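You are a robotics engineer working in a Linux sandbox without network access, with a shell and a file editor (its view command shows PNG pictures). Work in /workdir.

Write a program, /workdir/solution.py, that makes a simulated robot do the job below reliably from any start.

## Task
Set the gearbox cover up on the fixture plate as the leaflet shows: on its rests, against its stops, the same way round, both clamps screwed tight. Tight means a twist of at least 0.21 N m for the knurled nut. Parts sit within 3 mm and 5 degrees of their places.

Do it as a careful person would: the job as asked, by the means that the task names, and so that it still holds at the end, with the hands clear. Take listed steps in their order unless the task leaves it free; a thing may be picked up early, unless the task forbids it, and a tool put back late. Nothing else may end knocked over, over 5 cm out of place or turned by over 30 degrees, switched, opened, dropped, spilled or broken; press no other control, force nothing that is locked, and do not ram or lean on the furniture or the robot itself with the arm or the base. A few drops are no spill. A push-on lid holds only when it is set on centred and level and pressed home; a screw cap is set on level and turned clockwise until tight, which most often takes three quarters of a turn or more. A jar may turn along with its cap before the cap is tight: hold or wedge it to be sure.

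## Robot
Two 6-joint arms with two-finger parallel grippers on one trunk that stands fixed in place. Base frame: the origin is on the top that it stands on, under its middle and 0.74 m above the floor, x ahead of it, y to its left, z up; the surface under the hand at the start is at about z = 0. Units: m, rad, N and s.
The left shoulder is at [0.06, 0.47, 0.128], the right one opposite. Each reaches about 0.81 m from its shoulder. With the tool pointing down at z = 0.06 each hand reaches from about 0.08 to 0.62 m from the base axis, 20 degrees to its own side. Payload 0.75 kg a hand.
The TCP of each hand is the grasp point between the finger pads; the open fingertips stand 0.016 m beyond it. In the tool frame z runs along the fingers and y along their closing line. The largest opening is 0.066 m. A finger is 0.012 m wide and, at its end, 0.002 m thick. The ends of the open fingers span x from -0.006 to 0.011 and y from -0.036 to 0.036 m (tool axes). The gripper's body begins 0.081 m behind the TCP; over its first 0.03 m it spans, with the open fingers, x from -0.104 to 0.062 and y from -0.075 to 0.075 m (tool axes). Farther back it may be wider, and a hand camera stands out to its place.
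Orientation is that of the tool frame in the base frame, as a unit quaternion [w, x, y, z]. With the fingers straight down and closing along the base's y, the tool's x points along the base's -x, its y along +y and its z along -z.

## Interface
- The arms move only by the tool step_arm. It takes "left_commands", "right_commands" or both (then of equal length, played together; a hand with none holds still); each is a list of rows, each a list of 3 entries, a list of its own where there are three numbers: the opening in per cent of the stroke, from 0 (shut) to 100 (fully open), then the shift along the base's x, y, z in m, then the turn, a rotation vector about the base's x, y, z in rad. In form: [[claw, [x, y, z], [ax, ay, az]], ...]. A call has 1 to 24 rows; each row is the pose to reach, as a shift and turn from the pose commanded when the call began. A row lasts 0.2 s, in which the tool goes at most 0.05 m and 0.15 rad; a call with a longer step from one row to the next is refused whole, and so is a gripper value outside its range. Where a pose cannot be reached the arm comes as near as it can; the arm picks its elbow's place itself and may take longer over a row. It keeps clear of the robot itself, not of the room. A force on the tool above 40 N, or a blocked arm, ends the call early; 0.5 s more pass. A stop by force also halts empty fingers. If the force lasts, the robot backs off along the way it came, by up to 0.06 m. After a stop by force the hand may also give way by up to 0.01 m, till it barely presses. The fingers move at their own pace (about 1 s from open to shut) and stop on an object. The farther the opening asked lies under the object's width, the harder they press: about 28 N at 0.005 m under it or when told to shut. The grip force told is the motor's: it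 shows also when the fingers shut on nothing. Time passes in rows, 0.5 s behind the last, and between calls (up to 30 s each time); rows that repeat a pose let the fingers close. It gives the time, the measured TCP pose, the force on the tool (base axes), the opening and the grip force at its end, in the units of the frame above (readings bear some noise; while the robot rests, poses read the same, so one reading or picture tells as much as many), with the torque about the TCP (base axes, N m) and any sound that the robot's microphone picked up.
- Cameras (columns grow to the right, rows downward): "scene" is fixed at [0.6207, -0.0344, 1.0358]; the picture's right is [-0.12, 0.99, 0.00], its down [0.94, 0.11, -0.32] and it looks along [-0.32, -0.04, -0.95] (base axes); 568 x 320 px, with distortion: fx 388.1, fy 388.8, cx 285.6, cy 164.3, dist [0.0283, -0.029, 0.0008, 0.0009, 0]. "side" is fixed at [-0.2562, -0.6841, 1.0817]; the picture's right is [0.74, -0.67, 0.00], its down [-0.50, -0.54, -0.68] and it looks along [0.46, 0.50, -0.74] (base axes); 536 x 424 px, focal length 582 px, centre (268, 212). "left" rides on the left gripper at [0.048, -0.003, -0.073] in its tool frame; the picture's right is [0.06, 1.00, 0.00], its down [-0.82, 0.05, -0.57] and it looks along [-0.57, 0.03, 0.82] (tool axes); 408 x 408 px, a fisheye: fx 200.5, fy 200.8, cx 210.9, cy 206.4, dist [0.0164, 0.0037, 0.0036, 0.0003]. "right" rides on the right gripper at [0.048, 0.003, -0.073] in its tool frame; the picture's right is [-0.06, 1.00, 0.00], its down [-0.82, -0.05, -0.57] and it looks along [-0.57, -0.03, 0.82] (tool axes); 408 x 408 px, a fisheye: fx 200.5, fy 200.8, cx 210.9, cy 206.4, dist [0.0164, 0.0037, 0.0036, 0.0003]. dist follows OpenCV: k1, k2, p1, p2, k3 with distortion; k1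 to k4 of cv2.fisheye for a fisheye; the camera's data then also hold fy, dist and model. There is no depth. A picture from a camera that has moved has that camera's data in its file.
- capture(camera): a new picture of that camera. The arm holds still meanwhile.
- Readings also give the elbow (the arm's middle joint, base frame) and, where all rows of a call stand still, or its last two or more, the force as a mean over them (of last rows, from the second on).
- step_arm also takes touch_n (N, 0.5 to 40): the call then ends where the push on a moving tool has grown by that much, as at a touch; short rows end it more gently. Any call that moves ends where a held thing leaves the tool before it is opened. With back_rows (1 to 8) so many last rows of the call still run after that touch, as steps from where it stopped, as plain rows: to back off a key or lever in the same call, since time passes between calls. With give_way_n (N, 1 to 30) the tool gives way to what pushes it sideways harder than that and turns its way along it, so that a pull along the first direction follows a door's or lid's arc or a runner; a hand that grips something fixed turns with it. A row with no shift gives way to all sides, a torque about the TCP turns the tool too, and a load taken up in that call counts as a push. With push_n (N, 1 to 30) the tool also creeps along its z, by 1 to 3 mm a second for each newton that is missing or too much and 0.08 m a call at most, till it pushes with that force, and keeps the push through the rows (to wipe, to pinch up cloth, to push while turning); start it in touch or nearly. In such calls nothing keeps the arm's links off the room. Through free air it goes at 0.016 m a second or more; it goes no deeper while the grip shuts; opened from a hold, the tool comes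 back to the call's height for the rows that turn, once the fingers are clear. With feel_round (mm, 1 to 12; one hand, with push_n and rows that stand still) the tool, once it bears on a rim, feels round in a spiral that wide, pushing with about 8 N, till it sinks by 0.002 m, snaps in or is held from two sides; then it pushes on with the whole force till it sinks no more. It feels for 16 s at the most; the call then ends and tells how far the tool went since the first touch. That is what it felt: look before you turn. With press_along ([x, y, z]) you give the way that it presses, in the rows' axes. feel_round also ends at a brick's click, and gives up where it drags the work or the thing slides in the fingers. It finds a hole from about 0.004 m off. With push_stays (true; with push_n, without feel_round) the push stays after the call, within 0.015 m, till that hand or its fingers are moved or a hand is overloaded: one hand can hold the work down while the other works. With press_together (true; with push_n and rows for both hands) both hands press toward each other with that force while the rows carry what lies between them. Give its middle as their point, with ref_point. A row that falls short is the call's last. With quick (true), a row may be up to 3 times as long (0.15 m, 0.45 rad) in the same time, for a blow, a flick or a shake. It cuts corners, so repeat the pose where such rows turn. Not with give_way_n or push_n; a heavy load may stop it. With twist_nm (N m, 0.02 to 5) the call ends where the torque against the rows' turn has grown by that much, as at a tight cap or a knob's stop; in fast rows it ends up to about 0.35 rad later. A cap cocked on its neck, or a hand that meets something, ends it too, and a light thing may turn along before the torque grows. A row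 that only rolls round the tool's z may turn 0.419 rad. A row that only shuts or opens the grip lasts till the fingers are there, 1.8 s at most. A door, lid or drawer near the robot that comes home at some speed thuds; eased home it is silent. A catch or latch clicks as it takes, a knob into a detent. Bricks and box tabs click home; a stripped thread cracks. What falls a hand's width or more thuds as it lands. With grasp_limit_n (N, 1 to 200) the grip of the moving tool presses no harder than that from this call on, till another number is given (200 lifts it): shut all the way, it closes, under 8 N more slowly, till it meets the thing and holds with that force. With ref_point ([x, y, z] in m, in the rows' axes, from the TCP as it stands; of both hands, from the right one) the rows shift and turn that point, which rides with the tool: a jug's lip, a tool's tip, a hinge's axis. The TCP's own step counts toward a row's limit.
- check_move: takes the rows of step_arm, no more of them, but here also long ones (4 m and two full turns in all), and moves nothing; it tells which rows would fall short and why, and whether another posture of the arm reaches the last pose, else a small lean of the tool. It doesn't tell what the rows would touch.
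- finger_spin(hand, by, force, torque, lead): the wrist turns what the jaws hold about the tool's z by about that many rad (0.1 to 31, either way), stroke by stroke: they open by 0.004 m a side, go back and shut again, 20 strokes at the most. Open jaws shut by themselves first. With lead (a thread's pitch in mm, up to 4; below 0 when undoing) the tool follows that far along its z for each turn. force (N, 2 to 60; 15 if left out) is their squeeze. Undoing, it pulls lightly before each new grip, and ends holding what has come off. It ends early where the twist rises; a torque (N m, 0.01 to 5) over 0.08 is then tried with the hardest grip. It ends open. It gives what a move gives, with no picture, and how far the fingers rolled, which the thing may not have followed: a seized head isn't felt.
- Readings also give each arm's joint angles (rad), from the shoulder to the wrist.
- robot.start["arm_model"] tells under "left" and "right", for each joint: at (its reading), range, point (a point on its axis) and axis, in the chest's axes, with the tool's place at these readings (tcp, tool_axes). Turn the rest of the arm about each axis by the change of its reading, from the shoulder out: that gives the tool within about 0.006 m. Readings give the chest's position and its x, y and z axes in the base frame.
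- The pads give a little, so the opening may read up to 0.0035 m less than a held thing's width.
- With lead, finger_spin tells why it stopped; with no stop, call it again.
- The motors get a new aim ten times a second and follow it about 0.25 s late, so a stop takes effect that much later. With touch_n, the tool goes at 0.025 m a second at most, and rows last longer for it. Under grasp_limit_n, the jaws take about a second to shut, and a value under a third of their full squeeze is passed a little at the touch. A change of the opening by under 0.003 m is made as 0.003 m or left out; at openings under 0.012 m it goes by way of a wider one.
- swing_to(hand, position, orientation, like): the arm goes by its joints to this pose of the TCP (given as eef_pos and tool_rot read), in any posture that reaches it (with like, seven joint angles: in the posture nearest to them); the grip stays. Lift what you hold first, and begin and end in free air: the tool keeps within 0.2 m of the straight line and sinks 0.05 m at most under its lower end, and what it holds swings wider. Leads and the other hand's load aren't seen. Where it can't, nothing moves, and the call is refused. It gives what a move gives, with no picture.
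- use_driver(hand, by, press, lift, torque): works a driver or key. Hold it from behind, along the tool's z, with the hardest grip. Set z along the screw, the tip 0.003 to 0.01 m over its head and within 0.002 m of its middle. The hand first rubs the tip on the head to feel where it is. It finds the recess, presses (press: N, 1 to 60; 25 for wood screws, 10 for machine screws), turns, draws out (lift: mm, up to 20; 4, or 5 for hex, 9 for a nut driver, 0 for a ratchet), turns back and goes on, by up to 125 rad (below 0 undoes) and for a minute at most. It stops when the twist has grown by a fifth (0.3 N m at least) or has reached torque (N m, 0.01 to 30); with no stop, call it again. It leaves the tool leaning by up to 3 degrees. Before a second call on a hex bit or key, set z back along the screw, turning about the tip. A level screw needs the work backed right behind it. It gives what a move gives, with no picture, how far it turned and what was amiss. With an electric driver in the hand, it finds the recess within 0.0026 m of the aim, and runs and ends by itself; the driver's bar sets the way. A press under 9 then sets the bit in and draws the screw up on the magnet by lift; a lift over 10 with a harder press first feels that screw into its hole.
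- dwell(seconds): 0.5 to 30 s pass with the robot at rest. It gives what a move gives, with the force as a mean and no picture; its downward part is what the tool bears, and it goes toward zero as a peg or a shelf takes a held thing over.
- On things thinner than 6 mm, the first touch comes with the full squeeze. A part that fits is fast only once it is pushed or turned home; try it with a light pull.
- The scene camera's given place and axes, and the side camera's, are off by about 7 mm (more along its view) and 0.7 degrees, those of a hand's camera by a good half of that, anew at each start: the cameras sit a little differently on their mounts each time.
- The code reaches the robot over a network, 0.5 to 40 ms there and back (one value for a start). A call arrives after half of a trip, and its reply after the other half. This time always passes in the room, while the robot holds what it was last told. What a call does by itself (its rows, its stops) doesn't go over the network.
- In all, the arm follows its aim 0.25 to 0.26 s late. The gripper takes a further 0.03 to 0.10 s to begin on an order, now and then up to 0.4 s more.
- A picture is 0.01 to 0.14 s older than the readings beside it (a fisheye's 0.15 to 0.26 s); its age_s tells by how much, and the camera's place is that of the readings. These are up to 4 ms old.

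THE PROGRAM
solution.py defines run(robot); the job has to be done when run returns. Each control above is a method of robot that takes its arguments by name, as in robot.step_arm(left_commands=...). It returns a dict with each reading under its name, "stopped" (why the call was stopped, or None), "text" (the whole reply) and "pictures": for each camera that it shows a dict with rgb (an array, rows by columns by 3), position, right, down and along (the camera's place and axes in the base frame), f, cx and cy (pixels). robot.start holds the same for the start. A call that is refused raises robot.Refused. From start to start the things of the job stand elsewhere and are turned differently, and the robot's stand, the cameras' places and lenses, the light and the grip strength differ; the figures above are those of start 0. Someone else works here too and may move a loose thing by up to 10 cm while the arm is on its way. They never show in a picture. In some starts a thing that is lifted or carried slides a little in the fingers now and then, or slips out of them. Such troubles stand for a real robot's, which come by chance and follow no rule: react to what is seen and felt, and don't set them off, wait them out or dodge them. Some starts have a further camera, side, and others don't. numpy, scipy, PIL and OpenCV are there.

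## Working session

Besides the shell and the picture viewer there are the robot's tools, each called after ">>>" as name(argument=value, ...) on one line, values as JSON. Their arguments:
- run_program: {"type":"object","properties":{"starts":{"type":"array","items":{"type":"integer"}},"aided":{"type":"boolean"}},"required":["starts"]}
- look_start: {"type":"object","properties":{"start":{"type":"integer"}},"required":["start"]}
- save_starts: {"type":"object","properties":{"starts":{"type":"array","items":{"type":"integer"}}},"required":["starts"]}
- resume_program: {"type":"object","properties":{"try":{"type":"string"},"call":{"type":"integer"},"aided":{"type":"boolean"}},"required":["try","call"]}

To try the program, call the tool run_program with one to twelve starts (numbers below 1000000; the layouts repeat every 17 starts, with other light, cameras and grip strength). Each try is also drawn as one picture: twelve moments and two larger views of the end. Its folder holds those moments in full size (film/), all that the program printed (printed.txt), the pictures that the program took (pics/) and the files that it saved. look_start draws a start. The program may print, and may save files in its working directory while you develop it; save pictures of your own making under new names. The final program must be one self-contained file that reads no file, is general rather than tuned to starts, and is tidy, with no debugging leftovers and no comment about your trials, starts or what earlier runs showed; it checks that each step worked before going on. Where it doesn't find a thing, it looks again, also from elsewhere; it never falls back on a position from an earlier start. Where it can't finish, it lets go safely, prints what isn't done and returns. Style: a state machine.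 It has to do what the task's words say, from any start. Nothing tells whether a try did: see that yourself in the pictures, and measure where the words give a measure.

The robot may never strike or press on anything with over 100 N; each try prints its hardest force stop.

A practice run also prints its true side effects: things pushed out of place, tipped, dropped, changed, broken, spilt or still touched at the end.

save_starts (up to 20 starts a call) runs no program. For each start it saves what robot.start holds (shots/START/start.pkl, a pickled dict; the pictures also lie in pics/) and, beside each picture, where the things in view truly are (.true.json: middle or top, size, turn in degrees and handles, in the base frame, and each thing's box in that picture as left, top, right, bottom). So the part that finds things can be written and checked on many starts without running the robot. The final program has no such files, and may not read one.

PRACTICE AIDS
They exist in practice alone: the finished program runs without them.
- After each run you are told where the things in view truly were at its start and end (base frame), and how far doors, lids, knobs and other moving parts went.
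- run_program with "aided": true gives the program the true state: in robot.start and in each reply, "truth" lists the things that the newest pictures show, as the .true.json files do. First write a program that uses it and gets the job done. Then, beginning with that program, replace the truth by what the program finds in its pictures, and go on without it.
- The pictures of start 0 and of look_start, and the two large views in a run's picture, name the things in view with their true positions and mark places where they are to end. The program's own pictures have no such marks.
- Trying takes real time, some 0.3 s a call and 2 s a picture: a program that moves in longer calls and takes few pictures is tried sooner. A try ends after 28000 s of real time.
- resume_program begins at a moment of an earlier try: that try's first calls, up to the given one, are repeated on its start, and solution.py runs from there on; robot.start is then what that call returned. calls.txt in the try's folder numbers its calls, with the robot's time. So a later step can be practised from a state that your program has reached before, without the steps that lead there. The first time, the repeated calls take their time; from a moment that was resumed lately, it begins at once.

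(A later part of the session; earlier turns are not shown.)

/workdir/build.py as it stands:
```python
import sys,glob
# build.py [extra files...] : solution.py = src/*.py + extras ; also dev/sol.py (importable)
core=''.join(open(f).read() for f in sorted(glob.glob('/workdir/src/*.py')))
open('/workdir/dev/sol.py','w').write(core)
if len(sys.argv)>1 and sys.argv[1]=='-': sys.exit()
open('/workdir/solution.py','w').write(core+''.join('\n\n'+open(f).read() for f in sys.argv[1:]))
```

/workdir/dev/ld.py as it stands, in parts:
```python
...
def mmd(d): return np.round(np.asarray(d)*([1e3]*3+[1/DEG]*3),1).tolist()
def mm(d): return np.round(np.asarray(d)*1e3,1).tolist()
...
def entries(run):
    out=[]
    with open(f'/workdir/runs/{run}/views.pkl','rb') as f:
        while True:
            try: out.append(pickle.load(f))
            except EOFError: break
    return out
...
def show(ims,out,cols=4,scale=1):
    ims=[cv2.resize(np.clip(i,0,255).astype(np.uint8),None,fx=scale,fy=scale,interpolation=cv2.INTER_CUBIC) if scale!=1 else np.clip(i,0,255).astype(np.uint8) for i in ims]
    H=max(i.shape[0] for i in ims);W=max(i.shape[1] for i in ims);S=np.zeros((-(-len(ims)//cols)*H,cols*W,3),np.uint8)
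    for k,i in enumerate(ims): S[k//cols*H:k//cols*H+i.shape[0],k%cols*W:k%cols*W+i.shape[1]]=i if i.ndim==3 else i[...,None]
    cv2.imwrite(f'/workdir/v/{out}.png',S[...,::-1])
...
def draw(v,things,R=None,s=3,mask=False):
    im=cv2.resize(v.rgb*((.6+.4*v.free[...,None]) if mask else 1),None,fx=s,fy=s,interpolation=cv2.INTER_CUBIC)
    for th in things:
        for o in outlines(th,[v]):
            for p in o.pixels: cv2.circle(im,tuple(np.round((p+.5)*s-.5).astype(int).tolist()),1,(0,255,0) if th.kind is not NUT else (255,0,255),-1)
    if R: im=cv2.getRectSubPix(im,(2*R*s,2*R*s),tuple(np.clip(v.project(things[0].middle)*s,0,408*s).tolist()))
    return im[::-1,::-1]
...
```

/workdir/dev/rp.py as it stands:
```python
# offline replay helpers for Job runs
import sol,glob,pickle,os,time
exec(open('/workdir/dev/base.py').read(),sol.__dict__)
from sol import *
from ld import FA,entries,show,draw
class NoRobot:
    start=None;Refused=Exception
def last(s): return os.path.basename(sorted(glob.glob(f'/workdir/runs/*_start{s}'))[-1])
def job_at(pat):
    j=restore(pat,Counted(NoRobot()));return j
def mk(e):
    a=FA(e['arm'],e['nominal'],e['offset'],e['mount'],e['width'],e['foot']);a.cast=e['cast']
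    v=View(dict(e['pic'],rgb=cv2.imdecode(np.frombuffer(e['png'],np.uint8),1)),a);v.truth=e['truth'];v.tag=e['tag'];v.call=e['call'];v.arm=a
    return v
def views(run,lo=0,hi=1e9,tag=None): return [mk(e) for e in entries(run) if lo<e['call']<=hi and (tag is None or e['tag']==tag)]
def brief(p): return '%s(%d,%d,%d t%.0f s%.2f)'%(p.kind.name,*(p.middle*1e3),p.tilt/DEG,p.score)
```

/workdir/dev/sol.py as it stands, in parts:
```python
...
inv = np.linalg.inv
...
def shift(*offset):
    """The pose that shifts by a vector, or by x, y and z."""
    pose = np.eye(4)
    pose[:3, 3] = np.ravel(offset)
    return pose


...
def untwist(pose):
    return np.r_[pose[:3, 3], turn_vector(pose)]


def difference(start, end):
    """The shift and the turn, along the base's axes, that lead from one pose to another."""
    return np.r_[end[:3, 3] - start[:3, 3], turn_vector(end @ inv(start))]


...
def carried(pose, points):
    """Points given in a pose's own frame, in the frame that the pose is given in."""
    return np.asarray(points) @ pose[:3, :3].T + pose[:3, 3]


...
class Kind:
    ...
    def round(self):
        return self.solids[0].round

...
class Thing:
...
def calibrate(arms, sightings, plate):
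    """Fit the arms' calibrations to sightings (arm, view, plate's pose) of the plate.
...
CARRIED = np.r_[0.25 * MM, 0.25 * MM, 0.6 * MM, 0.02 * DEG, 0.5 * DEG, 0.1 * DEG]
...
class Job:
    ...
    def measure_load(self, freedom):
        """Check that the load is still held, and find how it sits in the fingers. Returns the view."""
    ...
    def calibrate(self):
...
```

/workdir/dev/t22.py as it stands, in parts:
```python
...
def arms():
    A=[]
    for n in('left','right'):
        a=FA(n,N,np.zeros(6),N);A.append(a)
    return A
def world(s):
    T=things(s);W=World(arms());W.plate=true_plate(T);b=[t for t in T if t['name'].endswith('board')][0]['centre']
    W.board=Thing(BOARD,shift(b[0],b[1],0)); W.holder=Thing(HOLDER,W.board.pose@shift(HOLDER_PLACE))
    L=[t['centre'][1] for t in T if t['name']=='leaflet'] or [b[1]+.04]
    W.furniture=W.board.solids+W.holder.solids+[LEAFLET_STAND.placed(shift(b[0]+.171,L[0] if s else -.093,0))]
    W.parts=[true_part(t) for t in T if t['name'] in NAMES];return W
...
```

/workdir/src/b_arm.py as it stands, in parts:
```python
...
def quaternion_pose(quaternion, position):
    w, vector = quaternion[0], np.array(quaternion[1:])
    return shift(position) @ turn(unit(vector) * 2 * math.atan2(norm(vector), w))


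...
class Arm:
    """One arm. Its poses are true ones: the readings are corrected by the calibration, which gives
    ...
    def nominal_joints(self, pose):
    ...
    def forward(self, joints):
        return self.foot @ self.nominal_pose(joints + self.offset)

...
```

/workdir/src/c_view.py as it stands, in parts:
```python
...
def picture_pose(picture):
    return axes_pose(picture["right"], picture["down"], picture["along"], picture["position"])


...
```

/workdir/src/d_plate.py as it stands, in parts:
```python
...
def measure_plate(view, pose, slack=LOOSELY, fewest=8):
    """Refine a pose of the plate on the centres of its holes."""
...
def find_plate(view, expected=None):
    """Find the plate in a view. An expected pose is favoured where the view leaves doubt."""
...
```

>>> run_program(starts=[7], aided=true)

```text
start 7: the program ran to its end; ended at 979 s after 460 calls; force stops 0; side effects: fixture nut0 is still touched; fixture nut0 does not stay where it was left; picture: runs/016_start7/film.png
truly, at the start (base frame, m): fixture plate middle [0.336, -0.098, 0.054], turned -2.0 degrees; rest button middle [0.304, 0.18, 0.025], turned 178.0 degrees; rest button middle [0.277, 0.14, 0.026], turned -90.0 degrees; rest button middle [0.37, 0.235, 0.025], turned 48.0 degrees; stop post middle [0.334, 0.022, 0.033], turned 61.0 degrees; stop post middle [0.41, 0.252, 0.033], turned 25.0 degrees; stop post middle [0.309, 0.213, 0.033], turned 105.0 degrees; cast gearbox cover middle [0.422, 0.14, 0.025], turned 93.0 degrees; heel clamp middle [0.38, -0.28, 0.041], turned -90.0 degrees; heel clamp middle [0.38, -0.36, 0.041], turned -90.0 degrees; knurled nut middle [0.381, -0.425, 0.02], turned 8.0 degrees; knurled nut middle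 [0.466, -0.351, 0.02], turned 97.0 degrees; measuring fixture kit board middle [0.322, -0.09, 0.012], turned -90.0 degrees; clamp holder middle [0.382, -0.32, 0.036], turned -90.0 degrees; red test lead middle [0.356, 0.315, 0.003]; red banana plug middle [0.202, 0.295, 0.006], turned -90.0 degrees
truly, at the end (base frame, m): fixture plate middle [0.336, -0.098, 0.054], turned -2.0 degrees; rest button middle [0.286, -0.108, 0.037], turned 73.0 degrees; rest button middle [0.337, -0.086, 0.037], turned -149.0 degrees; rest button middle [0.386, -0.112, 0.037], turned 33.0 degrees; stop post middle [0.387, -0.061, 0.045], turned 60.0 degrees; stop post middle [0.261, -0.083, 0.045], turned -19.0 degrees; stop post middle [0.288, -0.058, 0.045], turned 31.0 degrees; cast gearbox cover middle [0.335, -0.096, 0.063], turned -2.0 degrees; heel clamp middle [0.286, -0.136, 0.055], turned -2.0 degrees; heel clamp middle [0.386, -0.139, 0.055], turned -2.0 degrees; knurled nut middle [0.286, -0.134, 0.103], turned 49.0 degrees; knurled nut middle [0.466, -0.351, 0.02], turned 97.0 degrees; measuring fixture kit board middle [0.322, -0.09, 0.012], turned -90.0 degrees; yellow banana plug middle [0.202, 0.38, 0.006], turned -90.0 degrees; red banana plug middle [0.202, 0.335, 0.006], turned -90.0 degrees; yellow banana plug middle [0.202, 0.42, 0.006], turned -90.0 degrees
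```

```bash
cd /workdir; cat runs/016_start7/log.txt | cut -c1-200
```

```text
#0 CALIBRATE 4s cpu t=102 [-1.7, -0.2, 0.0, 0.0, 0.0, 0.7]
#49 SURVEY 20s cpu t=162 cover(419,145,21 t0 s0.55) clamp(380,-274,58 t0 s0.69) clamp(381,-354,58 t0 s0.66) stop(332,27,37 t0 s0.86) stop(306,217,38 t0 s0.80) stop(407,258,37 t0 s0.77) rest(302,184,30
#74 CHOOSE 2s cpu t=162 rest at C3 <- rest(302,184,30 t0 s0.73) L16>L16 site 2.2
#74 INSPECT 5s cpu t=203 rest at C3 <- rest(302,184,30 t0 s0.80) L16>L16 site 2.2 err[2.3, 0.7, 0.6] t0/0
    #84+1 grip left 30 -> 29.9 
    #85+2 settle [0.3, 0.2, 0.9, 0.2, -0.1, -0.1]
    #87+2 settle [0.4, 0.4, 0.5, 0.0, -0.2, 0.0]
    #89+1 grip left 0 -> 14.5 
    #91 in hand [1.0, 0.1, 12.3] change [-0.2, 0.1, 0.5, -0.2, 0.1, -0.1] err[3.1, 1.0, 0.2] t0/1
#82 PICK 0s cpu t=220 
#92 CARRY 0s cpu t=220 rest at C3 <- rest(302,184,30 t0 s0.80) L16>L16 site 1.9
    #93+1 settle [-0.5, 0.6, 2.7, -0.2, 0.3, 0.3]
    #95 in hand [0.2, -0.6, 12.5] change [-0.8, -0.7, 0.2, -0.1, -0.0, -0.0] err[-1.0, -2.3, 0.3] t0/1
    #95 plate [-0.7, 0.6, 0.1]
    #95+5 settle [0.7, 0.2, 0.2, -0.0, 0.0, -0.2]
    #100+1 lower aim -3 at [-0.1, -2.6, 0.7, -0.6, 0.0, 0.2] F [0.8, -5.6, 4.8]
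    #101+1 lower aim -5 at [-0.0, -2.5, 0.2, -0.9, -0.2, -0.0] F [-1.4, -2.7, 1.4]
    #103+1 grip left 30 -> 30.6 
#92 PUT 0s cpu t=239 
    #105+1 grip left 66 -> 65.5 
    #107 plate [0.2, -0.1, -0.1]
    #107 in place True 0.88 [0.2, -0.4, -0.1] tilt 0.0 
#105 CHECK 0s cpu t=240 
#107 CHOOSE 8s cpu t=240 rest at C7 <- rest(368,241,30 t0 s0.74) L0>L0 stage[236.4, -28.7, 42.0] 2.2
#107 INSPECT 11s cpu t=265 rest at C7 <- rest(367,240,30 t0 s0.83) L0>L0 stage[236.4, -28.7, 42.0] 2.2 err[2.0, 0.7, 0.7] t0/0
    #116+1 grip left 30 -> 30.6 
    #117+1 settle [-0.6, -0.3, -0.8, -0.2, 0.1, -0.2]
    #118+3 settle [0.2, -0.2, 0.5, 0.1, -0.1, 0.2]
    #121+1 grip left 0 -> 14.5 
    #123 in hand [0.5, -0.2, 11.4] change [-0.3, -0.2, 0.1, -0.0, -0.1, -0.0] err[2.4, -0.7, 0.6] t0/1
#114 PICK 0s cpu t=290 
#124 CARRY 4s cpu t=290 rest at C7 <- rest(367,240,30 t0 s0.83) L1>L1 stage[236.4, -28.7, 42.0] 2.2
    #125+1 settle [-0.1, 0.1, 2.1, -0.3, -0.1, -0.1]
    #127 in hand [-0.1, -0.9, 11.7] change [-0.6, -0.7, 0.2, -0.0, -0.0, -0.0] err[-1.6, -0.4, -0.4] t0/1
    #127+5 settle [1.3, -0.1, 3.5, 0.1, -0.1, 0.3]
    #132+1 lower aim -3 at [-0.1, -0.6, -0.3, -0.3, -0.1, -0.4] F [1.0, -4.3, 10.3]
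    #133+1 lower aim -5 at [-0.1, -0.7, -0.5, -0.4, -0.1, -0.4] F [-1.3, 1.6, 9.6]
    #135+1 grip left 30 -> 30.6 
#124 PUT 0s cpu t=312 
    #137+1 grip left 66 -> 65.5 
    #139 plate [0.6, 0.4, -0.1]
    #139 in place True 0.89 [0.1, -0.2, -0.2] tilt 0.1 
#137 CHECK 0s cpu t=313 
#139 CHOOSE 9s cpu t=313 rest at C7 <- rest(237,-28,41 t0 s0.89) R0>R0 site 0.1
    #143+1 grip right 30 -> 29.9 
    #144+1 settle [-0.7, 0.4, 0.3, 0.1, -0.2, 0.2]
    #145+5 settle [-0.7, -0.3, 0.7, -0.1, 0.1, -0.0]
    #150+1 grip right 0 -> 14.5 
    #152 in hand [2.2, 0.7, 11.7] change [0.2, 0.7, -0.3, -0.1, 0.1, -0.1] err[-0.6, 0.5, 0.1] t0/0
#139 PICK 0s cpu t=345 
#153 CARRY 0s cpu t=345 rest at C7 <- rest(237,-28,41 t0 s0.89) R0>R0 site 0.2
    #154+1 settle [0.1, 0.8, 2.0, 0.2, -0.2, -0.1]
    #156 in hand [2.4, 1.7, 11.8] change [0.1, 0.9, 0.1, -0.1, 0.1, -0.0] err[-2.5, -0.4, -0.1] t0/0
    #156 plate [0.1, -1.1, 0.2]
    #156+4 settle [0.3, 0.0, 0.1, 0.1, 0.0, -0.0]
    #160+1 lower aim -3 at [2.1, 2.6, 9.5, 0.9, -0.8, -0.2] F [1.7, 4.0, 20.3]
    #161+2 feel_round 
    #163+1 lower aim -5 at [0.2, 0.1, -0.3, 0.3, -0.3, -0.0] F [-7.3, -11.9, 4.2]
    #165+1 grip right 30 -> 30.6 
#153 PUT 0s cpu t=369 
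    #167+1 grip right 66 -> 65.5 
    #169 plate [-0.1, 0.3, 0.0]
    #169 in place True 0.54 [0.3, 0.3, -0.1] tilt 0.0 
#167 CHECK 0s cpu t=370 
#169 CHOOSE 1s cpu t=370 rest at D5 <- rest(274,142,30 t0 s0.55) L16>L16 site 2.2
#169 INSPECT 7s cpu t=393 rest at D5 <- rest(275,143,30 t0 s0.78) L16>L16 site 2.1 err[1.7, 0.6, -0.4] t0/0
    #179+1 grip left 30 -> 30.6 
    #180+3 settle [-0.7, -0.2, -0.7, 0.1, -0.1, -0.3]
    #183+3 settle [0.2, 0.3, 0.4, -0.1, -0.1, 0.0]
    #186+1 grip left 0 -> 14.5 
    #188 in hand [2.0, -0.1, 13.1] change [-0.1, -0.1, 0.2, -0.1, 0.1, -0.0] err[2.2, -0.6, -0.6] t0/0
#177 PICK 0s cpu t=416 
#189 CARRY 0s cpu t=416 rest at D5 <- rest(275,143,30 t0 s0.78) L16>L16 site 1.9
    #190+2 settle [-1.2, -1.0, 1.5, -0.4, 0.2, -0.2]
    #193 in hand [1.1, -0.7, 13.0] change [-0.9, -0.6, -0.1, -0.1, -0.1, -0.0] err[-1.3, -2.3, -0.1] t0/0
    #193 plate [-0.3, 0.1, -0.0]
    #193+5 settle [0.5, -1.9, -1.6, -0.5, -0.2, -0.2]
    #198+1 lower aim -3 at [-0.3, -2.7, -0.3, -0.5, -0.1, 0.3] F [4.8, -7.9, 14.3]
    #199+1 lower aim -5 at [-0.4, -2.5, -0.0, -0.7, -0.2, 0.4] F [8.8, -16.0, 0.5]
    #201+1 grip left 30 -> 30.6 
#189 PUT 0s cpu t=436 
    #203+1 grip left 66 -> 65.5 
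    #205 plate [-0.2, 0.1, -0.0]
    #205 in place True 0.87 [0.0, -0.7, -0.0] tilt 0.1 
#203 CHECK 0s cpu t=438 
#205 CHOOSE 1s cpu t=438 stop at D2 <- stop(407,257,38 t0 s0.85) L8>L8 site 1.2
#205 INSPECT 8s cpu t=455 stop at D2 <- stop(407,257,38 t0 s0.93) L8>L8 site 1.2 err[2.4, 0.5, 1.0] t0/0
    #214+1 grip left 33 -> 32.4 
    #215+4 settle [0.8, -0.6, 0.3, -0.2, 0.1, -0.2]
    #219+1 settle [-0.6, 0.2, 0.3, -0.0, 0.3, 0.1]
    #220+1 grip left 0 -> 17.5 
    #222 in hand [1.0, 0.2, 11.1] change [-1.4, 0.2, 0.3, -0.1, -0.1, 0.0] err[3.2, -0.7, 0.8] t1/1
#212 PICK 0s cpu t=478 
#223 CARRY 0s cpu t=478 stop at D2 <- stop(407,257,38 t0 s0.93) L7>L7 site 1.2
    #224+1 settle [0.6, 0.7, 2.0, -0.3, 0.2, 0.1]
    #226 in hand [0.2, -0.7, 11.1] change [-0.8, -0.9, 0.1, -0.1, -0.0, -0.0] err[-1.1, -1.2, 0.1] t0/1
    #226 plate [0.3, 0.4, 0.0]
    #226+5 settle [0.3, 0.1, 1.0, -0.3, -0.2, 0.0]
    #231+1 lower aim -3 at [-1.0, -1.6, 3.0, -0.5, -0.2, -0.2] F [7.8, -17.8, 1.3]
    #232+1 lower aim -5 at [-1.2, -1.8, -0.2, -0.5, -0.2, 0.0] F [4.4, -12.8, 14.4]
    #234+1 grip left 33 -> 33.6 
#223 PUT 0s cpu t=497 
    #236+1 grip left 66 -> 66.0 
    #238 plate [-0.4, 0.1, -0.1]
    #238 in place True 0.94 [0.4, 0.0, 0.3] tilt 0.2 
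#236 CHECK 0s cpu t=498 
#238 CHOOSE 1s cpu t=498 stop at E3 <- stop(306,217,38 t0 s0.86) L8>L8 site 0.7
#238 INSPECT 8s cpu t=517 stop at E3 <- stop(306,217,38 t0 s0.93) L8>L8 site 0.7 err[2.3, 1.0, 0.6] t0/0
    #248+1 grip left 33 -> 32.9 
    #249+1 settle [0.6, 0.3, -1.0, 0.3, -0.0, -0.2]
    #250+3 settle [-0.3, 0.6, -0.6, 0.0, -0.1, -0.3]
    #253+1 grip left 0 -> 17.5 
    #255 in hand [1.8, 0.2, 12.3] change [-0.6, 0.2, 0.2, -0.0, -0.0, -0.1] err[2.9, 0.5, 0.5] t0/1
#245 PICK 0s cpu t=541 
#256 CARRY 0s cpu t=541 stop at E3 <- stop(306,217,38 t0 s0.93) L8>L8 site 0.7
    #257+3 settle [-0.0, 0.5, 0.1, -0.2, -0.2, 0.2]
    #261 in hand [1.0, -0.3, 12.3] change [-0.8, -0.5, 0.0, -0.1, -0.1, 0.0] err[-1.6, -1.3, -0.0] t0/1
    #261 plate [0.3, -0.6, 0.1]
    #261+5 settle [0.8, -0.6, 0.7, 0.1, -0.1, 0.2]
    #266+1 lower aim -3 at [-0.5, -1.3, 0.2, -0.3, -0.1, -0.0] F [-1.7, 0.3, 10.8]
    #267+1 lower aim -5 at [-0.6, -1.4, 0.1, -0.4, -0.1, -0.0] F [-2.6, 3.9, 9.5]
    #269+1 grip left 33 -> 33.6 
#256 PUT 0s cpu t=561 
    #271+1 grip left 66 -> 66.0 
    #273 plate [0.1, 0.6, -0.0]
    #273 in place True 0.95 [0.4, -0.1, 0.1] tilt 0.1 
#271 CHECK 0s cpu t=563 
#273 CHOOSE 1s cpu t=563 stop at E7 <- stop(334,26,37 t0 s0.55) R8>R8 site 0.4
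#273 INSPECT 6s cpu t=588 stop at E7 <- stop(332,26,37 t0 s0.91) R8>R8 site 0.4 err[0.5, 0.3, -0.4] t0/0
    #285+1 grip right 33 -> 32.4 
    #286+1 settle [0.1, -0.9, 0.1, -0.2, 0.1, 0.0]
    #287+5 settle [-0.1, 0.8, 1.0, 0.3, -0.2, 0.1]
    #292+1 grip right 0 -> 17.5 
    #294 in hand [1.3, 0.5, 9.4] change [-0.8, 0.5, 0.1, -0.0, 0.1, -0.0] err[0.4, 1.1, -0.4] t0/0
#283 PICK 0s cpu t=609 
#295 CARRY 0s cpu t=609 stop at E7 <- stop(332,26,37 t0 s0.91) R8>R8 site 0.3
    #296+2 settle [0.0, 1.1, 1.7, 0.2, 0.1, 0.0]
    #299 in hand [1.3, 0.9, 9.3] change [0.0, 0.5, -0.1, -0.1, 0.1, 0.0] err[-1.2, 0.6, -0.6] t0/0
    #299 plate [-0.1, -1.0, 0.1]
    #299+5 settle [-0.9, -1.0, -1.5, -0.2, -0.0, 0.1]
    #304+1 lower aim -3 at [3.9, 3.6, 8.9, 1.1, -1.4, -0.3] F [5.1, 4.9, 19.5]
    #305+2 feel_round 
    #307+1 lower aim -5 at [0.3, 0.5, -0.6, -0.0, -0.1, -0.0] F [-10.8, -14.3, 3.0]
    #309+1 grip right 33 -> 33.6 
#295 PUT 0s cpu t=634 
    #311+1 grip right 66 -> 66.0 
    #313 plate [0.1, 0.1, -0.0]
    #313 in place True 0.94 [0.2, 0.3, 0.4] tilt 0.2 
#311 CHECK 0s cpu t=636 
#313 CHOOSE 38s cpu t=636 cover <- cover(419,145,21 t0 s0.53) L0>L0 stage[180.7, 73.8, 21.0] 2.3
#313 INSPECT 48s cpu t=688 cover <- cover(420,145,21 t0 s0.75) L0>L0 stage[180.7, 73.8, 21.0] 2.3 err[1.9, 0.2, 0.4] t0/0
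    #324+1 grip left 66 -> 66.0 
    #325+1 settle [-0.1, 0.1, -0.5, -0.1, -0.2, 0.1]
    #326+5 settle [-0.0, -0.1, 0.2, -0.1, 0.1, -0.0]
    #331+1 grip left 0 -> 54.5 
    #333 in hand [-2.1, 0.2, 10.7] change [-1.4, 0.2, 0.2, -0.1, -0.1, -0.0] err[0.9, -1.5, 0.1] t0/0
#321 PICK 0s cpu t=736 
#334 CARRY 45s cpu t=736 cover <- cover(420,145,21 t0 s0.75) L0>L0 stage[180.7, 73.8, 21.0] 2.3
    #335+1 settle [1.6, 0.1, 2.7, -0.2, -0.2, -0.1]
    #337 in hand [-3.0, -0.1, 11.0] change [-0.9, -0.2, 0.3, -0.2, -0.1, 0.0] err[0.4, -1.3, -1.0] t0/0
    #337+5 settle [-0.2, -0.2, 0.1, 0.0, 0.0, 0.0]
    #342+1 lower aim -5 at [0.9, -0.6, -1.4, -0.1, -0.1, 0.0] F [1.0, -1.6, 11.4]
    #344+1 grip left 66 -> 65.5 
#334 PUT 0s cpu t=781 
    #346+1 grip left 66 -> 65.5 
    #348 in place True 0.86 [1.5, 1.4, -0.4] tilt 0.1 yaw -0.2
#346 CHECK 0s cpu t=782 
#348 CHOOSE 1s cpu t=782 cover <- cover(182,75,20 t0 s0.86) R8>R8 site 0.3
    #352+1 grip right 66 -> 66.0 
    #353+3 settle [-0.5, 0.5, 1.4, 0.2, -0.0, 0.3]
    #356+5 settle [0.0, -0.3, 0.6, -0.1, 0.0, -0.1]
    #361+1 grip right 0 -> 54.5 
    #363 in hand [4.0, 0.6, 10.4] change [0.1, 0.6, -0.2, -0.0, 0.1, 0.0] err[-0.1, 0.8, -0.3] t0/0
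#348 PICK 0s cpu t=806 
#364 CARRY 0s cpu t=806 cover <- cover(182,75,20 t0 s0.86) R8>R8 site 0.3
    #366+1 settle [-0.3, -0.2, 0.5, -0.1, -0.1, 0.1]
    #368 in hand [4.1, 0.7, 10.1] change [0.1, 0.1, -0.3, 0.0, 0.0, 0.0] err[-0.5, 1.1, 0.8] t0/0
    #368+1 settle [0.3, -0.1, 0.6, 0.1, -0.3, -0.1]
    #369+1 lower aim 32 at [-0.7, -0.1, 31.0, -0.1, 0.1, 0.1] F [0.4, 1.0, 0.8]
    #370+1 lower aim -5 at [-0.3, 0.8, 0.2, 0.1, -0.2, 0.4] F [-0.8, 3.1, 16.4]
    #371+1 lower aim -1 at [-0.6, -0.5, 0.6, 0.1, -0.2, 0.4] F [-5.7, -12.6, -0.8]
    #372+1 lower aim -1 at [1.1, -0.1, 1.0, 0.1, 0.0, -0.3] F [8.4, 10.1, -3.2]
    #374+1 grip right 66 -> 65.5 
#364 PUT 0s cpu t=829 
    #376+1 grip right 66 -> 65.5 
    #378 plate [-0.1, 0.7, 0.0]
    #378 in place True 0.90 [-1.1, 1.3, 0.2] tilt 0.0 yaw -0.2
#376 CHECK 0s cpu t=830 
#378 CHOOSE 0s cpu t=830 clamp at B3 <- clamp(380,-274,58 t0 s0.69) R0>R0 site 0.3
#378 INSPECT 8s cpu t=846 clamp at B3 <- clamp(381,-274,57 t0 s0.81) R0>R0 site 0.3 err[-0.7, 0.6, -0.1] t0/0
    #387+1 grip right 32 -> 31.5 
    #388+1 settle [-0.7, -0.0, -0.7, -0.1, -0.0, 0.2]
    #389+5 settle [-0.8, -0.4, -1.2, -0.0, 0.3, -0.2]
    #394+1 grip right 0 -> 16.8 
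    #396 in hand [-5.6, 0.5, 12.0] change [-0.3, 0.5, -0.0, 0.0, 0.1, 0.0] err[-1.5, 0.6, -0.0] t0/0
#385 PICK 0s cpu t=869 
#397 CARRY 0s cpu t=869 clamp at B3 <- clamp(381,-274,57 t0 s0.81) R1>R1 site 0.6
    #398+1 settle [0.7, -0.3, 0.5, 0.2, -0.1, -0.0]
    #400 in hand [-5.8, 1.0, 11.8] change [-0.2, 0.5, -0.2, -0.0, 0.1, -0.1] err[-1.7, 0.1, -0.4] t0/0
    #400 plate [-0.1, -0.9, -0.0]
    #400+4 settle [0.1, -0.1, -0.2, -0.2, -0.2, 0.2]
    #404+1 lower aim 14 at [-0.4, 0.2, 14.2, 0.2, -0.1, -0.2] F [1.3, 2.4, 4.8]
    #405+1 lower aim -5 at [-0.3, 0.6, -0.4, 0.8, -0.3, -0.1] F [-0.7, 2.7, 18.7]
    #407+1 grip right 32 -> 31.7 
#397 PUT 0s cpu t=889 
    #409+1 grip right 66 -> 65.8 
    #411 plate [0.3, 0.4, -0.0]
    #411 in place True 0.78 [0.8, -0.1, 0.2] tilt 0.1 yaw 0.0
#409 CHECK 0s cpu t=890 
#411 CHOOSE 0s cpu t=890 clamp at B7 <- clamp(382,-355,58 t0 s0.76) R0>R0 site 0.3
#411 INSPECT 3s cpu t=903 clamp at B7 <- clamp(382,-354,57 t0 s0.83) R0>R0 site 0.3 err[-0.6, 0.7, -0.1] t0/0
    #419+1 grip right 32 -> 31.7 
    #420+1 settle [-0.9, 0.6, -0.5, -0.0, 0.4, -0.2]
    #421+1 settle [0.0, 0.2, 0.1, 0.0, 0.1, -0.2]
    #422+1 grip right 0 -> 16.8 
    #424 in hand [-7.1, 0.5, 8.5] change [-0.1, 0.5, -0.1, 0.0, 0.0, -0.1] err[-0.8, 1.1, 0.0] t0/0
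#417 PICK 0s cpu t=918 
#425 CARRY 0s cpu t=918 clamp at B7 <- clamp(382,-354,57 t0 s0.83) R0>R0 site 0.6
    #426+1 settle [0.4, -0.1, 0.1, 0.1, -0.1, 0.2]
    #428 in hand [-7.1, 1.4, 8.7] change [-0.0, 0.9, 0.2, -0.1, 0.1, -0.0] err[-1.7, 0.1, -0.3] t0/0
    #428 plate [-0.0, -0.2, -0.0]
    #428+2 settle [0.2, -0.1, 0.7, 0.1, -0.1, 0.2]
    #430+1 lower aim 14 at [-1.0, -0.0, 13.3, -0.0, 0.2, -0.2] F [0.8, 1.5, 4.1]
    #431+1 lower aim -5 at [-0.9, 0.6, -0.3, 0.0, 0.1, -0.2] F [1.8, 2.5, 18.9]
    #433+1 grip right 32 -> 31.7 
#425 PUT 0s cpu t=936 
    #435+1 grip right 66 -> 65.8 
    #437 plate [0.2, 0.0, 0.0]
    #437 in place True 0.80 [0.7, 0.3, 0.2] tilt 0.0 yaw -0.2
#435 CHECK 0s cpu t=937 
#437 CHOOSE 1s cpu t=937 nut at B3 <- nut(383,-419,22 t0 s0.76) R0>R0 site 0.0
#437 INSPECT 3s cpu t=951 nut at B3 <- nut(383,-419,21 t0 s0.75) R0>R0 site 0.0 err[-1.2, 0.7, -1.0] t0/0
    #445+1 grip right 42 -> 41.9 
    #446+1 settle [-0.1, 0.7, 0.8, -0.0, -0.2, -0.2]
    #447+1 settle [0.3, 0.5, -0.4, -0.1, -0.2, -0.3]
    #448+1 grip right 0 -> 26.7 
    #450 in hand [-0.6, 0.4, 11.8] change [-0.3, 0.4, 0.1, -0.0, 0.0, -0.1] err[-1.1, 0.5, -1.2] t0/0
#443 PICK 0s cpu t=966 
#451 CARRY 0s cpu t=966 nut at B3 <- nut(383,-419,21 t0 s0.75) R0>R0 site 0.0
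    #452+1 settle [-0.3, -0.1, -0.1, 0.0, 0.0, -0.2]
    #454 in hand [-0.3, 1.0, 11.5] change [0.3, 0.6, -0.3, -0.0, 0.2, 0.0] err[-1.4, 1.1, -0.1] t0/0
    #454 plate [0.1, 0.3, -0.0]
    #454+5 settle [-0.1, 0.0, 1.0, 0.2, -0.1, -0.2]
    #459+1 lower aim 11 at [0.4, 0.6, 17.8, 0.5, -0.2, 0.1] F [-0.1, 1.2, 20.0]
#451 PUT 0s cpu t=979 
```

```bash
cd /workdir/dev; python ../build.py -; cat > t27.py <<'E'
from rp import *
import sys
run=sys.argv[1]; ims=[]
cps=sorted(glob.glob(f'/workdir/runs/{run}/cp_*'))
for call in map(int,sys.argv[2:]):
    v=views(run,call-1,call)[0]
    cp=[c for c in cps if int(os.path.basename(c)[3:7])>=call][0]
    j=job_at(run+'/'+os.path.basename(cp))
    g=j.load.grasp if j.load else None
    if g is None:
        j=job_at(run+'/'+os.path.basename([c for c in cps if int(os.path.basename(c)[3:7])<call][-1]))
        j.load.arm.look=lambda:v; j.load.arm.link.readings={j.load.arm.name+'_width':j.load.grasp.width-.0015}
        Arm.pose=property(lambda s:v.tool)
        j.measure_load(CARRIED); g=j.load.grasp
    th=Thing(j.load.kind,v.tool@inv(g.pose)); print(call,mm(carried(inv(v.tool),th.middle)),mm(carried(inv(v.pose),th.middle)))
    v.rgb=np.minimum(v.rgb*1.3,255); ims.append(draw(v,[th],40,5,True))
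show(ims,'a',4)
E
python t27.py 016_start7 91 95 188 193 222 226 152 156
```

```text
91 [1.0, 0.1, 12.3] [2.9, -11.4, 91.8]
95 [1.0, 0.1, 12.4] [2.9, -11.4, 91.8]
188 [2.0, -0.1, 13.1] [2.7, -12.7, 91.8]
193 [2.0, -0.1, 13.0] [2.8, -12.6, 91.8]
222 [1.0, 0.2, 11.1] [3.0, -10.6, 90.8]
226 [0.9, 0.2, 10.9] [3.0, -10.5, 90.7]
152 [2.2, 0.7, 11.7] [-1.0, -11.1, 96.6]
156 [2.2, 0.7, 11.7] [-1.0, -11.1, 96.6]
```

View /workdir/v/a.png

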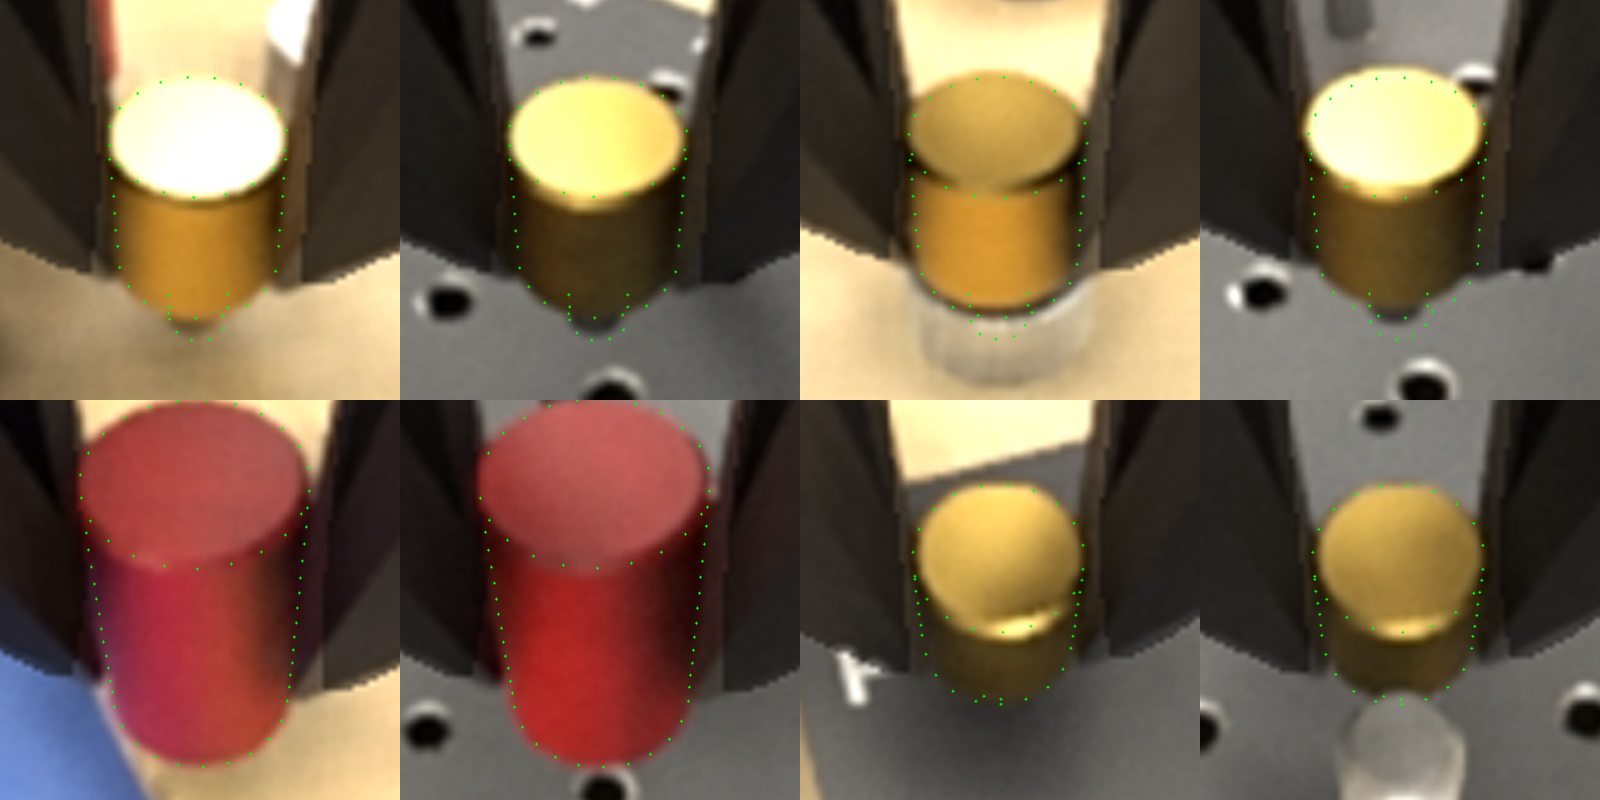

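```bash
cd /workdir/dev; cat > t28.py <<'E'
from rp import *
import re,sys
run=sys.argv[1]
L=open(f'/workdir/runs/{run}/replies.txt').read().split('\n')
R={}
for a,b in zip(L[0::2],L[1::2]):
    if 'eef_pos' in b:
        R[int(a.split()[0][1:])]={n:quaternion_pose(eval(re.search(n+r'_tool_rot: (\[.*?\])',b)[1]),eval(re.search(n+r'_eef_pos: (\[.*?\])',b)[1])) for n in('left','right')}
D={'left':[],'right':[]}
for e in entries(run):
    if e['call']-1 in R:
        m=inv(R[e['call']-1][e['arm']])@picture_pose(e['pic'])
        D[e['arm']].append(untwist(m@inv(e['nominal'])))
for n in D: print(n,len(D[n]),mmd(np.median(D[n],0)),mmd(np.std(D[n],0)),[mmd(d)[:3] for d in D[n][:6]])
print(e['pic'])
E
python t28.py 016_start7;python t28.py 013_start1
```

```text
left 57 [0.3, 0.4, -0.2, 0.1, 0.0, 0.0] [0.6, 0.7, 0.2, 0.1, 0.1, 0.1] [[-0.4, -0.7, -0.5], [-0.9, -0.7, -0.6], [-0.3, 0.4, -0.8], [0.2, 0.5, -0.1], [0.1, 0.7, -0.8], [1.1, -0.0, -0.1]]
right 52 [-0.0, -0.5, 0.1, 0.0, -0.1, 0.0] [0.3, 0.4, 0.2, 0.1, 0.1, 0.0] [[-0.1, 0.1, 0.0], [0.8, -0.6, 0.1], [0.5, -0.9, 0.4], [0.2, -1.3, 0.2], [0.3, -1.0, 0.3], [-0.2, -0.6, 0.4]]
{'position': array([ 0.25, -0.17,  0.21]), 'right': array([-0.82,  0.58, -0.02]), 'down': array([0.45, 0.66, 0.59]), 'along': array([ 0.36,  0.47, -0.8 ]), 'f': 200.5, 'cx': 210.9, 'cy': 206.4, 'fy': 200.8, 'dist': array([0.02, 0.  , 0.  , 0.  ]), 'model': 'fisheye', 'age_s': 0.216}
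left 28 [-0.1, -0.7, -0.2, 0.1, 0.0, 0.0] [0.8, 0.8, 0.4, 0.0, 0.0, 0.0] [[-1.1, -1.1, -1.0], [-0.6, 0.2, -0.6], [-1.3, -0.7, -1.3], [-0.3, 0.5, -0.5], [0.9, -0.2, -0.3], [0.9, -1.7, -0.5]]
right 17 [-0.0, -0.4, 0.1, 0.0, -0.0, 0.0] [0.4, 0.5, 0.2, 0.0, 0.0, 0.1] [[0.1, 0.5, 0.2], [-0.1, -0.9, 0.2], [-0.0, -1.4, 0.0], [-0.8, -1.1, -0.1], [-0.2, -0.3, 0.3], [-0.2, -0.4, -0.1]]
{'position': array([ 0.35, -0.07,  0.17]), 'right': array([-0.12, -0.99,  0.08]), 'down': array([-0.98,  0.14,  0.17]), 'along': array([-0.18, -0.06, -0.98]), 'f': 200.5, 'cx': 210.9, 'cy': 206.4, 'fy': 200.8, 'dist': array([0.02, 0.  , 0.  , 0.  ]), 'model': 'fisheye', 'age_s': 0.253}
```

```bash
cd /workdir/dev; cat >> t28.py <<'E'
np.set_printoptions(precision=6);print(e['pic'])
for e in entries(run):
    if e['call']-1 in R and e['tag'] in('PICK','PUT','CHECK') and e['call']<260:
        P=R[e['call']-1][e['arm']]; d=difference(P,picture_pose(e['pic'])@inv(e['nominal']))
        print(e['call'],e['arm'],e['tag'],'base',mmd(d),'tool',mm(P[:3,:3].T@d[:3]),'x',P[:2,0].round(1))
E
python t28.py 016_start7 | tail -32
```

```text
left 57 [0.3, 0.4, -0.2, 0.1, 0.0, 0.0] [0.6, 0.7, 0.2, 0.1, 0.1, 0.1] [[-0.4, -0.7, -0.5], [-0.9, -0.7, -0.6], [-0.3, 0.4, -0.8], [0.2, 0.5, -0.1], [0.1, 0.7, -0.8], [1.1, -0.0, -0.1]]
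right 52 [-0.0, -0.5, 0.1, 0.0, -0.1, 0.0] [0.3, 0.4, 0.2, 0.1, 0.1, 0.0] [[-0.1, 0.1, 0.0], [0.8, -0.6, 0.1], [0.5, -0.9, 0.4], [0.2, -1.3, 0.2], [0.3, -1.0, 0.3], [-0.2, -0.6, 0.4]]
{'position': array([ 0.25, -0.17,  0.21]), 'right': array([-0.82,  0.58, -0.02]), 'down': array([0.45, 0.66, 0.59]), 'along': array([ 0.36,  0.47, -0.8 ]), 'f': 200.5, 'cx': 210.9, 'cy': 206.4, 'fy': 200.8, 'dist': array([0.02, 0.  , 0.  , 0.  ]), 'model': 'fisheye', 'age_s': 0.216}
{'position': array([ 0.2538, -0.169 ,  0.2061]), 'right': array([-0.8158,  0.578 , -0.0223]), 'down': array([0.4546, 0.6645, 0.5931]), 'along': array([ 0.3576,  0.4737, -0.8049]), 'f': 200.5, 'cx': 210.9, 'cy': 206.4, 'fy': 200.8, 'dist': array([0.0164, 0.0037, 0.0036, 0.0003]), 'model': 'fisheye', 'age_s': 0.216}
84 left PICK base [0.7, -0.4, 0.0, -0.1, -0.1, 0.0] tool [-0.2, -0.7, -0.0] x [-0.7 -0.7]
91 left PICK base [0.4, -0.2, 0.4, -0.1, -0.2, -0.1] tool [-0.2, -0.5, -0.4] x [-0.7 -0.7]
95 left PUT base [0.2, 1.1, -0.1, -0.0, 0.1, -0.0] tool [0.8, 0.7, -0.2] x [-0.5  0.8]
107 left CHECK base [0.0, 1.0, -0.1, 0.0, 0.1, -0.0] tool [0.8, 0.5, -0.2] x [-0.5  0.8]
116 left PICK base [0.2, 0.4, 0.1, -0.1, -0.0, -0.1] tool [-0.0, 0.4, -0.1] x [-0.9  0.5]
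123 left PICK base [0.4, 0.7, 0.1, -0.0, 0.1, -0.0] tool [0.0, 0.8, -0.2] x [-0.9  0.5]
127 left PUT base [0.4, 0.9, 0.3, 0.0, 0.0, -0.0] tool [0.5, 0.7, -0.4] x [-0.5  0.9]
139 left CHECK base [0.6, 0.6, 0.1, -0.0, 0.1, -0.1] tool [0.3, 0.8, -0.2] x [-0.5  0.9]
143 right PICK base [0.7, -0.0, -0.0, 0.0, -0.1, 0.1] tool [-0.2, -0.7, 0.0] x [-0.3 -1. ]
152 right PICK base [0.8, -0.1, -0.2, 0.1, -0.1, -0.1] tool [-0.1, -0.8, 0.3] x [-0.3 -1. ]
156 right PUT base [1.0, 0.1, 0.1, 0.1, -0.1, -0.0] tool [-0.1, -1.0, -0.0] x [-0. -1.]
169 right CHECK base [0.9, 0.0, 0.1, 0.2, -0.1, -0.1] tool [-0.1, -0.9, -0.1] x [-0. -1.]
179 left PICK base [0.2, 0.0, -0.0, -0.0, 0.1, 0.0] tool [-0.2, 0.0, 0.1] x [-1.  -0.1]
188 left PICK base [-0.3, 0.4, 0.2, -0.1, -0.1, -0.0] tool [0.2, 0.4, -0.2] x [-1.  -0.1]
193 left PUT base [0.1, 1.0, -0.2, 0.1, 0.1, -0.0] tool [0.8, 0.6, -0.1] x [-0.5  0.8]
205 left CHECK base [0.1, 1.0, -0.5, 0.1, 0.1, -0.0] tool [0.8, 0.7, 0.1] x [-0.5  0.8]
214 left PICK base [0.1, 0.6, -0.2, -0.0, 0.2, 0.0] tool [0.2, 0.6, 0.1] x [-0.9  0.4]
222 left PICK base [0.3, 0.5, 0.1, -0.1, 0.1, -0.0] tool [-0.0, 0.5, -0.2] x [-0.9  0.4]
226 left PUT base [0.7, 1.0, 0.0, -0.0, 0.1, -0.0] tool [0.8, 0.9, -0.2] x [-0.3  1. ]
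238 left CHECK base [0.2, 0.9, -0.1, 0.0, 0.2, -0.0] tool [0.8, 0.5, -0.1] x [-0.3  1. ]
248 left PICK base [0.1, 0.4, 0.4, -0.0, -0.0, 0.0] tool [-0.1, 0.4, -0.4] x [-1.   0.2]
255 left PICK base [0.0, 0.4, 0.1, -0.0, 0.0, -0.1] tool [0.0, 0.4, -0.1] x [-1.   0.2]
```

```bash
cd /workdir/dev; cat > t29.py <<'E'
from rp import *
import re,sys
def reads(run):
    L=open(f'/workdir/runs/{run}/replies.txt').read().split('\n');R={}
    for a,b in zip(L[0::2],L[1::2]):
        if 'eef_pos' in b:
            R[int(a.split()[0][1:])]={n:(quaternion_pose(eval(re.search(n+r'_tool_rot: (\[.*?\])',b)[1]),eval(re.search(n+r'_eef_pos: (\[.*?\])',b)[1])),np.delete(eval(re.search(n+r'_joint angles: (\[.*?\])',b)[1]),2)) for n in('left','right')}
    return R
if __name__=='__main__':
 for run in sys.argv[1:]:
  R=reads(run); j=job_at(run+'/cp_*_SURVEY.pkl'); arms={a.name:a for a in j.arms}
  S=[]
  for e in entries(run):
    if e['call']-1 in R and e['tag'] in('CALIBRATE','PUT','CHECK') and e['call']>4:
        a=arms[e['arm']]; e=dict(e,offset=a.offset,mount=a.mount,foot=a.foot); v=mk(e); s=measure_plate(v,j.world.plate) or find_plate(v,j.world.plate)
        if s and len(s.holes)>12: S.append((a,types.SimpleNamespace(joints=v.joints,pose=v.pose),s.pose,e['tag'],R[e['call']-1][e['arm']]))
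  for mode in ('picture','reading'):
    for a,v,p,t,r in S:
        if mode=='reading': v.joints=a.nominal_joints(r[0])
    C=[s[:3] for s in S if s[3]=='CALIBRATE']
    P,m=calibrate(j.arms,C,j.world.plate)
    E=np.array([difference(P,a.forward(v.joints)@a.mount@inv(v.pose)@p) for a,v,p,t,r in S]);c=np.array([s[3]=='CALIBRATE' for s in S])
    print(run,mode,len(C),'misfit %.2f'%np.median(m),'cal rms',mmd(np.sqrt((E[c]**2).mean(0))),'other',(~c).sum(),mmd(np.sqrt((E[~c]**2).mean(0))),'foot',[mmd(untwist(inv(shift(a.shoulder))@a.foot@shift(a.shoulder))) for a in j.arms])
E
python t29.py 016_start7 013_start1 013_start7
```

```text
016_start7 picture 20 misfit 0.73 cal rms [0.2, 0.3, 0.4, 0.1, 0.1, 0.1] other 15 [0.3, 0.5, 0.7, 0.2, 0.2, 0.1] foot [[-8.8, -2.0, -1.0, 0.4, -0.5, -0.8], [8.8, 2.0, 0.6, 0.4, -0.1, -0.0]]
016_start7 reading 20 misfit 0.81 cal rms [0.3, 0.3, 0.3, 0.1, 0.1, 0.1] other 15 [0.2, 0.6, 0.8, 0.2, 0.2, 0.1] foot [[-8.8, -2.2, -1.0, 0.4, -0.4, -0.7], [8.8, 2.2, -0.3, 0.5, -0.1, -0.0]]
013_start1 picture 20 misfit 0.56 cal rms [0.2, 0.2, 0.3, 0.1, 0.1, 0.0] other 3 [0.3, 0.2, 0.3, 0.1, 0.3, 0.1] foot [[-6.9, -1.3, -0.3, 0.2, -0.6, -0.6], [6.9, 1.3, 0.4, 0.4, -0.5, -0.0]]
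013_start1 reading 20 misfit 0.69 cal rms [0.2, 0.2, 0.3, 0.1, 0.1, 0.1] other 3 [0.2, 0.5, 0.3, 0.1, 0.3, 0.1] foot [[-6.9, -0.7, -0.3, 0.3, -0.5, -0.6], [6.9, 0.7, 0.3, 0.3, -0.5, -0.0]]
013_start7 picture 20 misfit 0.64 cal rms [0.2, 0.2, 0.3, 0.1, 0.1, 0.1] other 1 [0.3, 0.5, 0.1, 0.7, 0.1, 0.1] foot [[-8.5, -2.0, -1.3, 0.2, -0.5, -0.8], [8.5, 2.0, 0.7, 0.3, -0.2, 0.0]]
013_start7 reading 20 misfit 0.74 cal rms [0.2, 0.2, 0.3, 0.1, 0.1, 0.1] other 1 [0.3, 0.4, 0.0, 0.7, 0.1, 0.0] foot [[-8.4, -2.0, -1.5, 0.2, -0.5, -0.8], [8.4, 2.0, -0.4, 0.4, -0.2, 0.0]]
```

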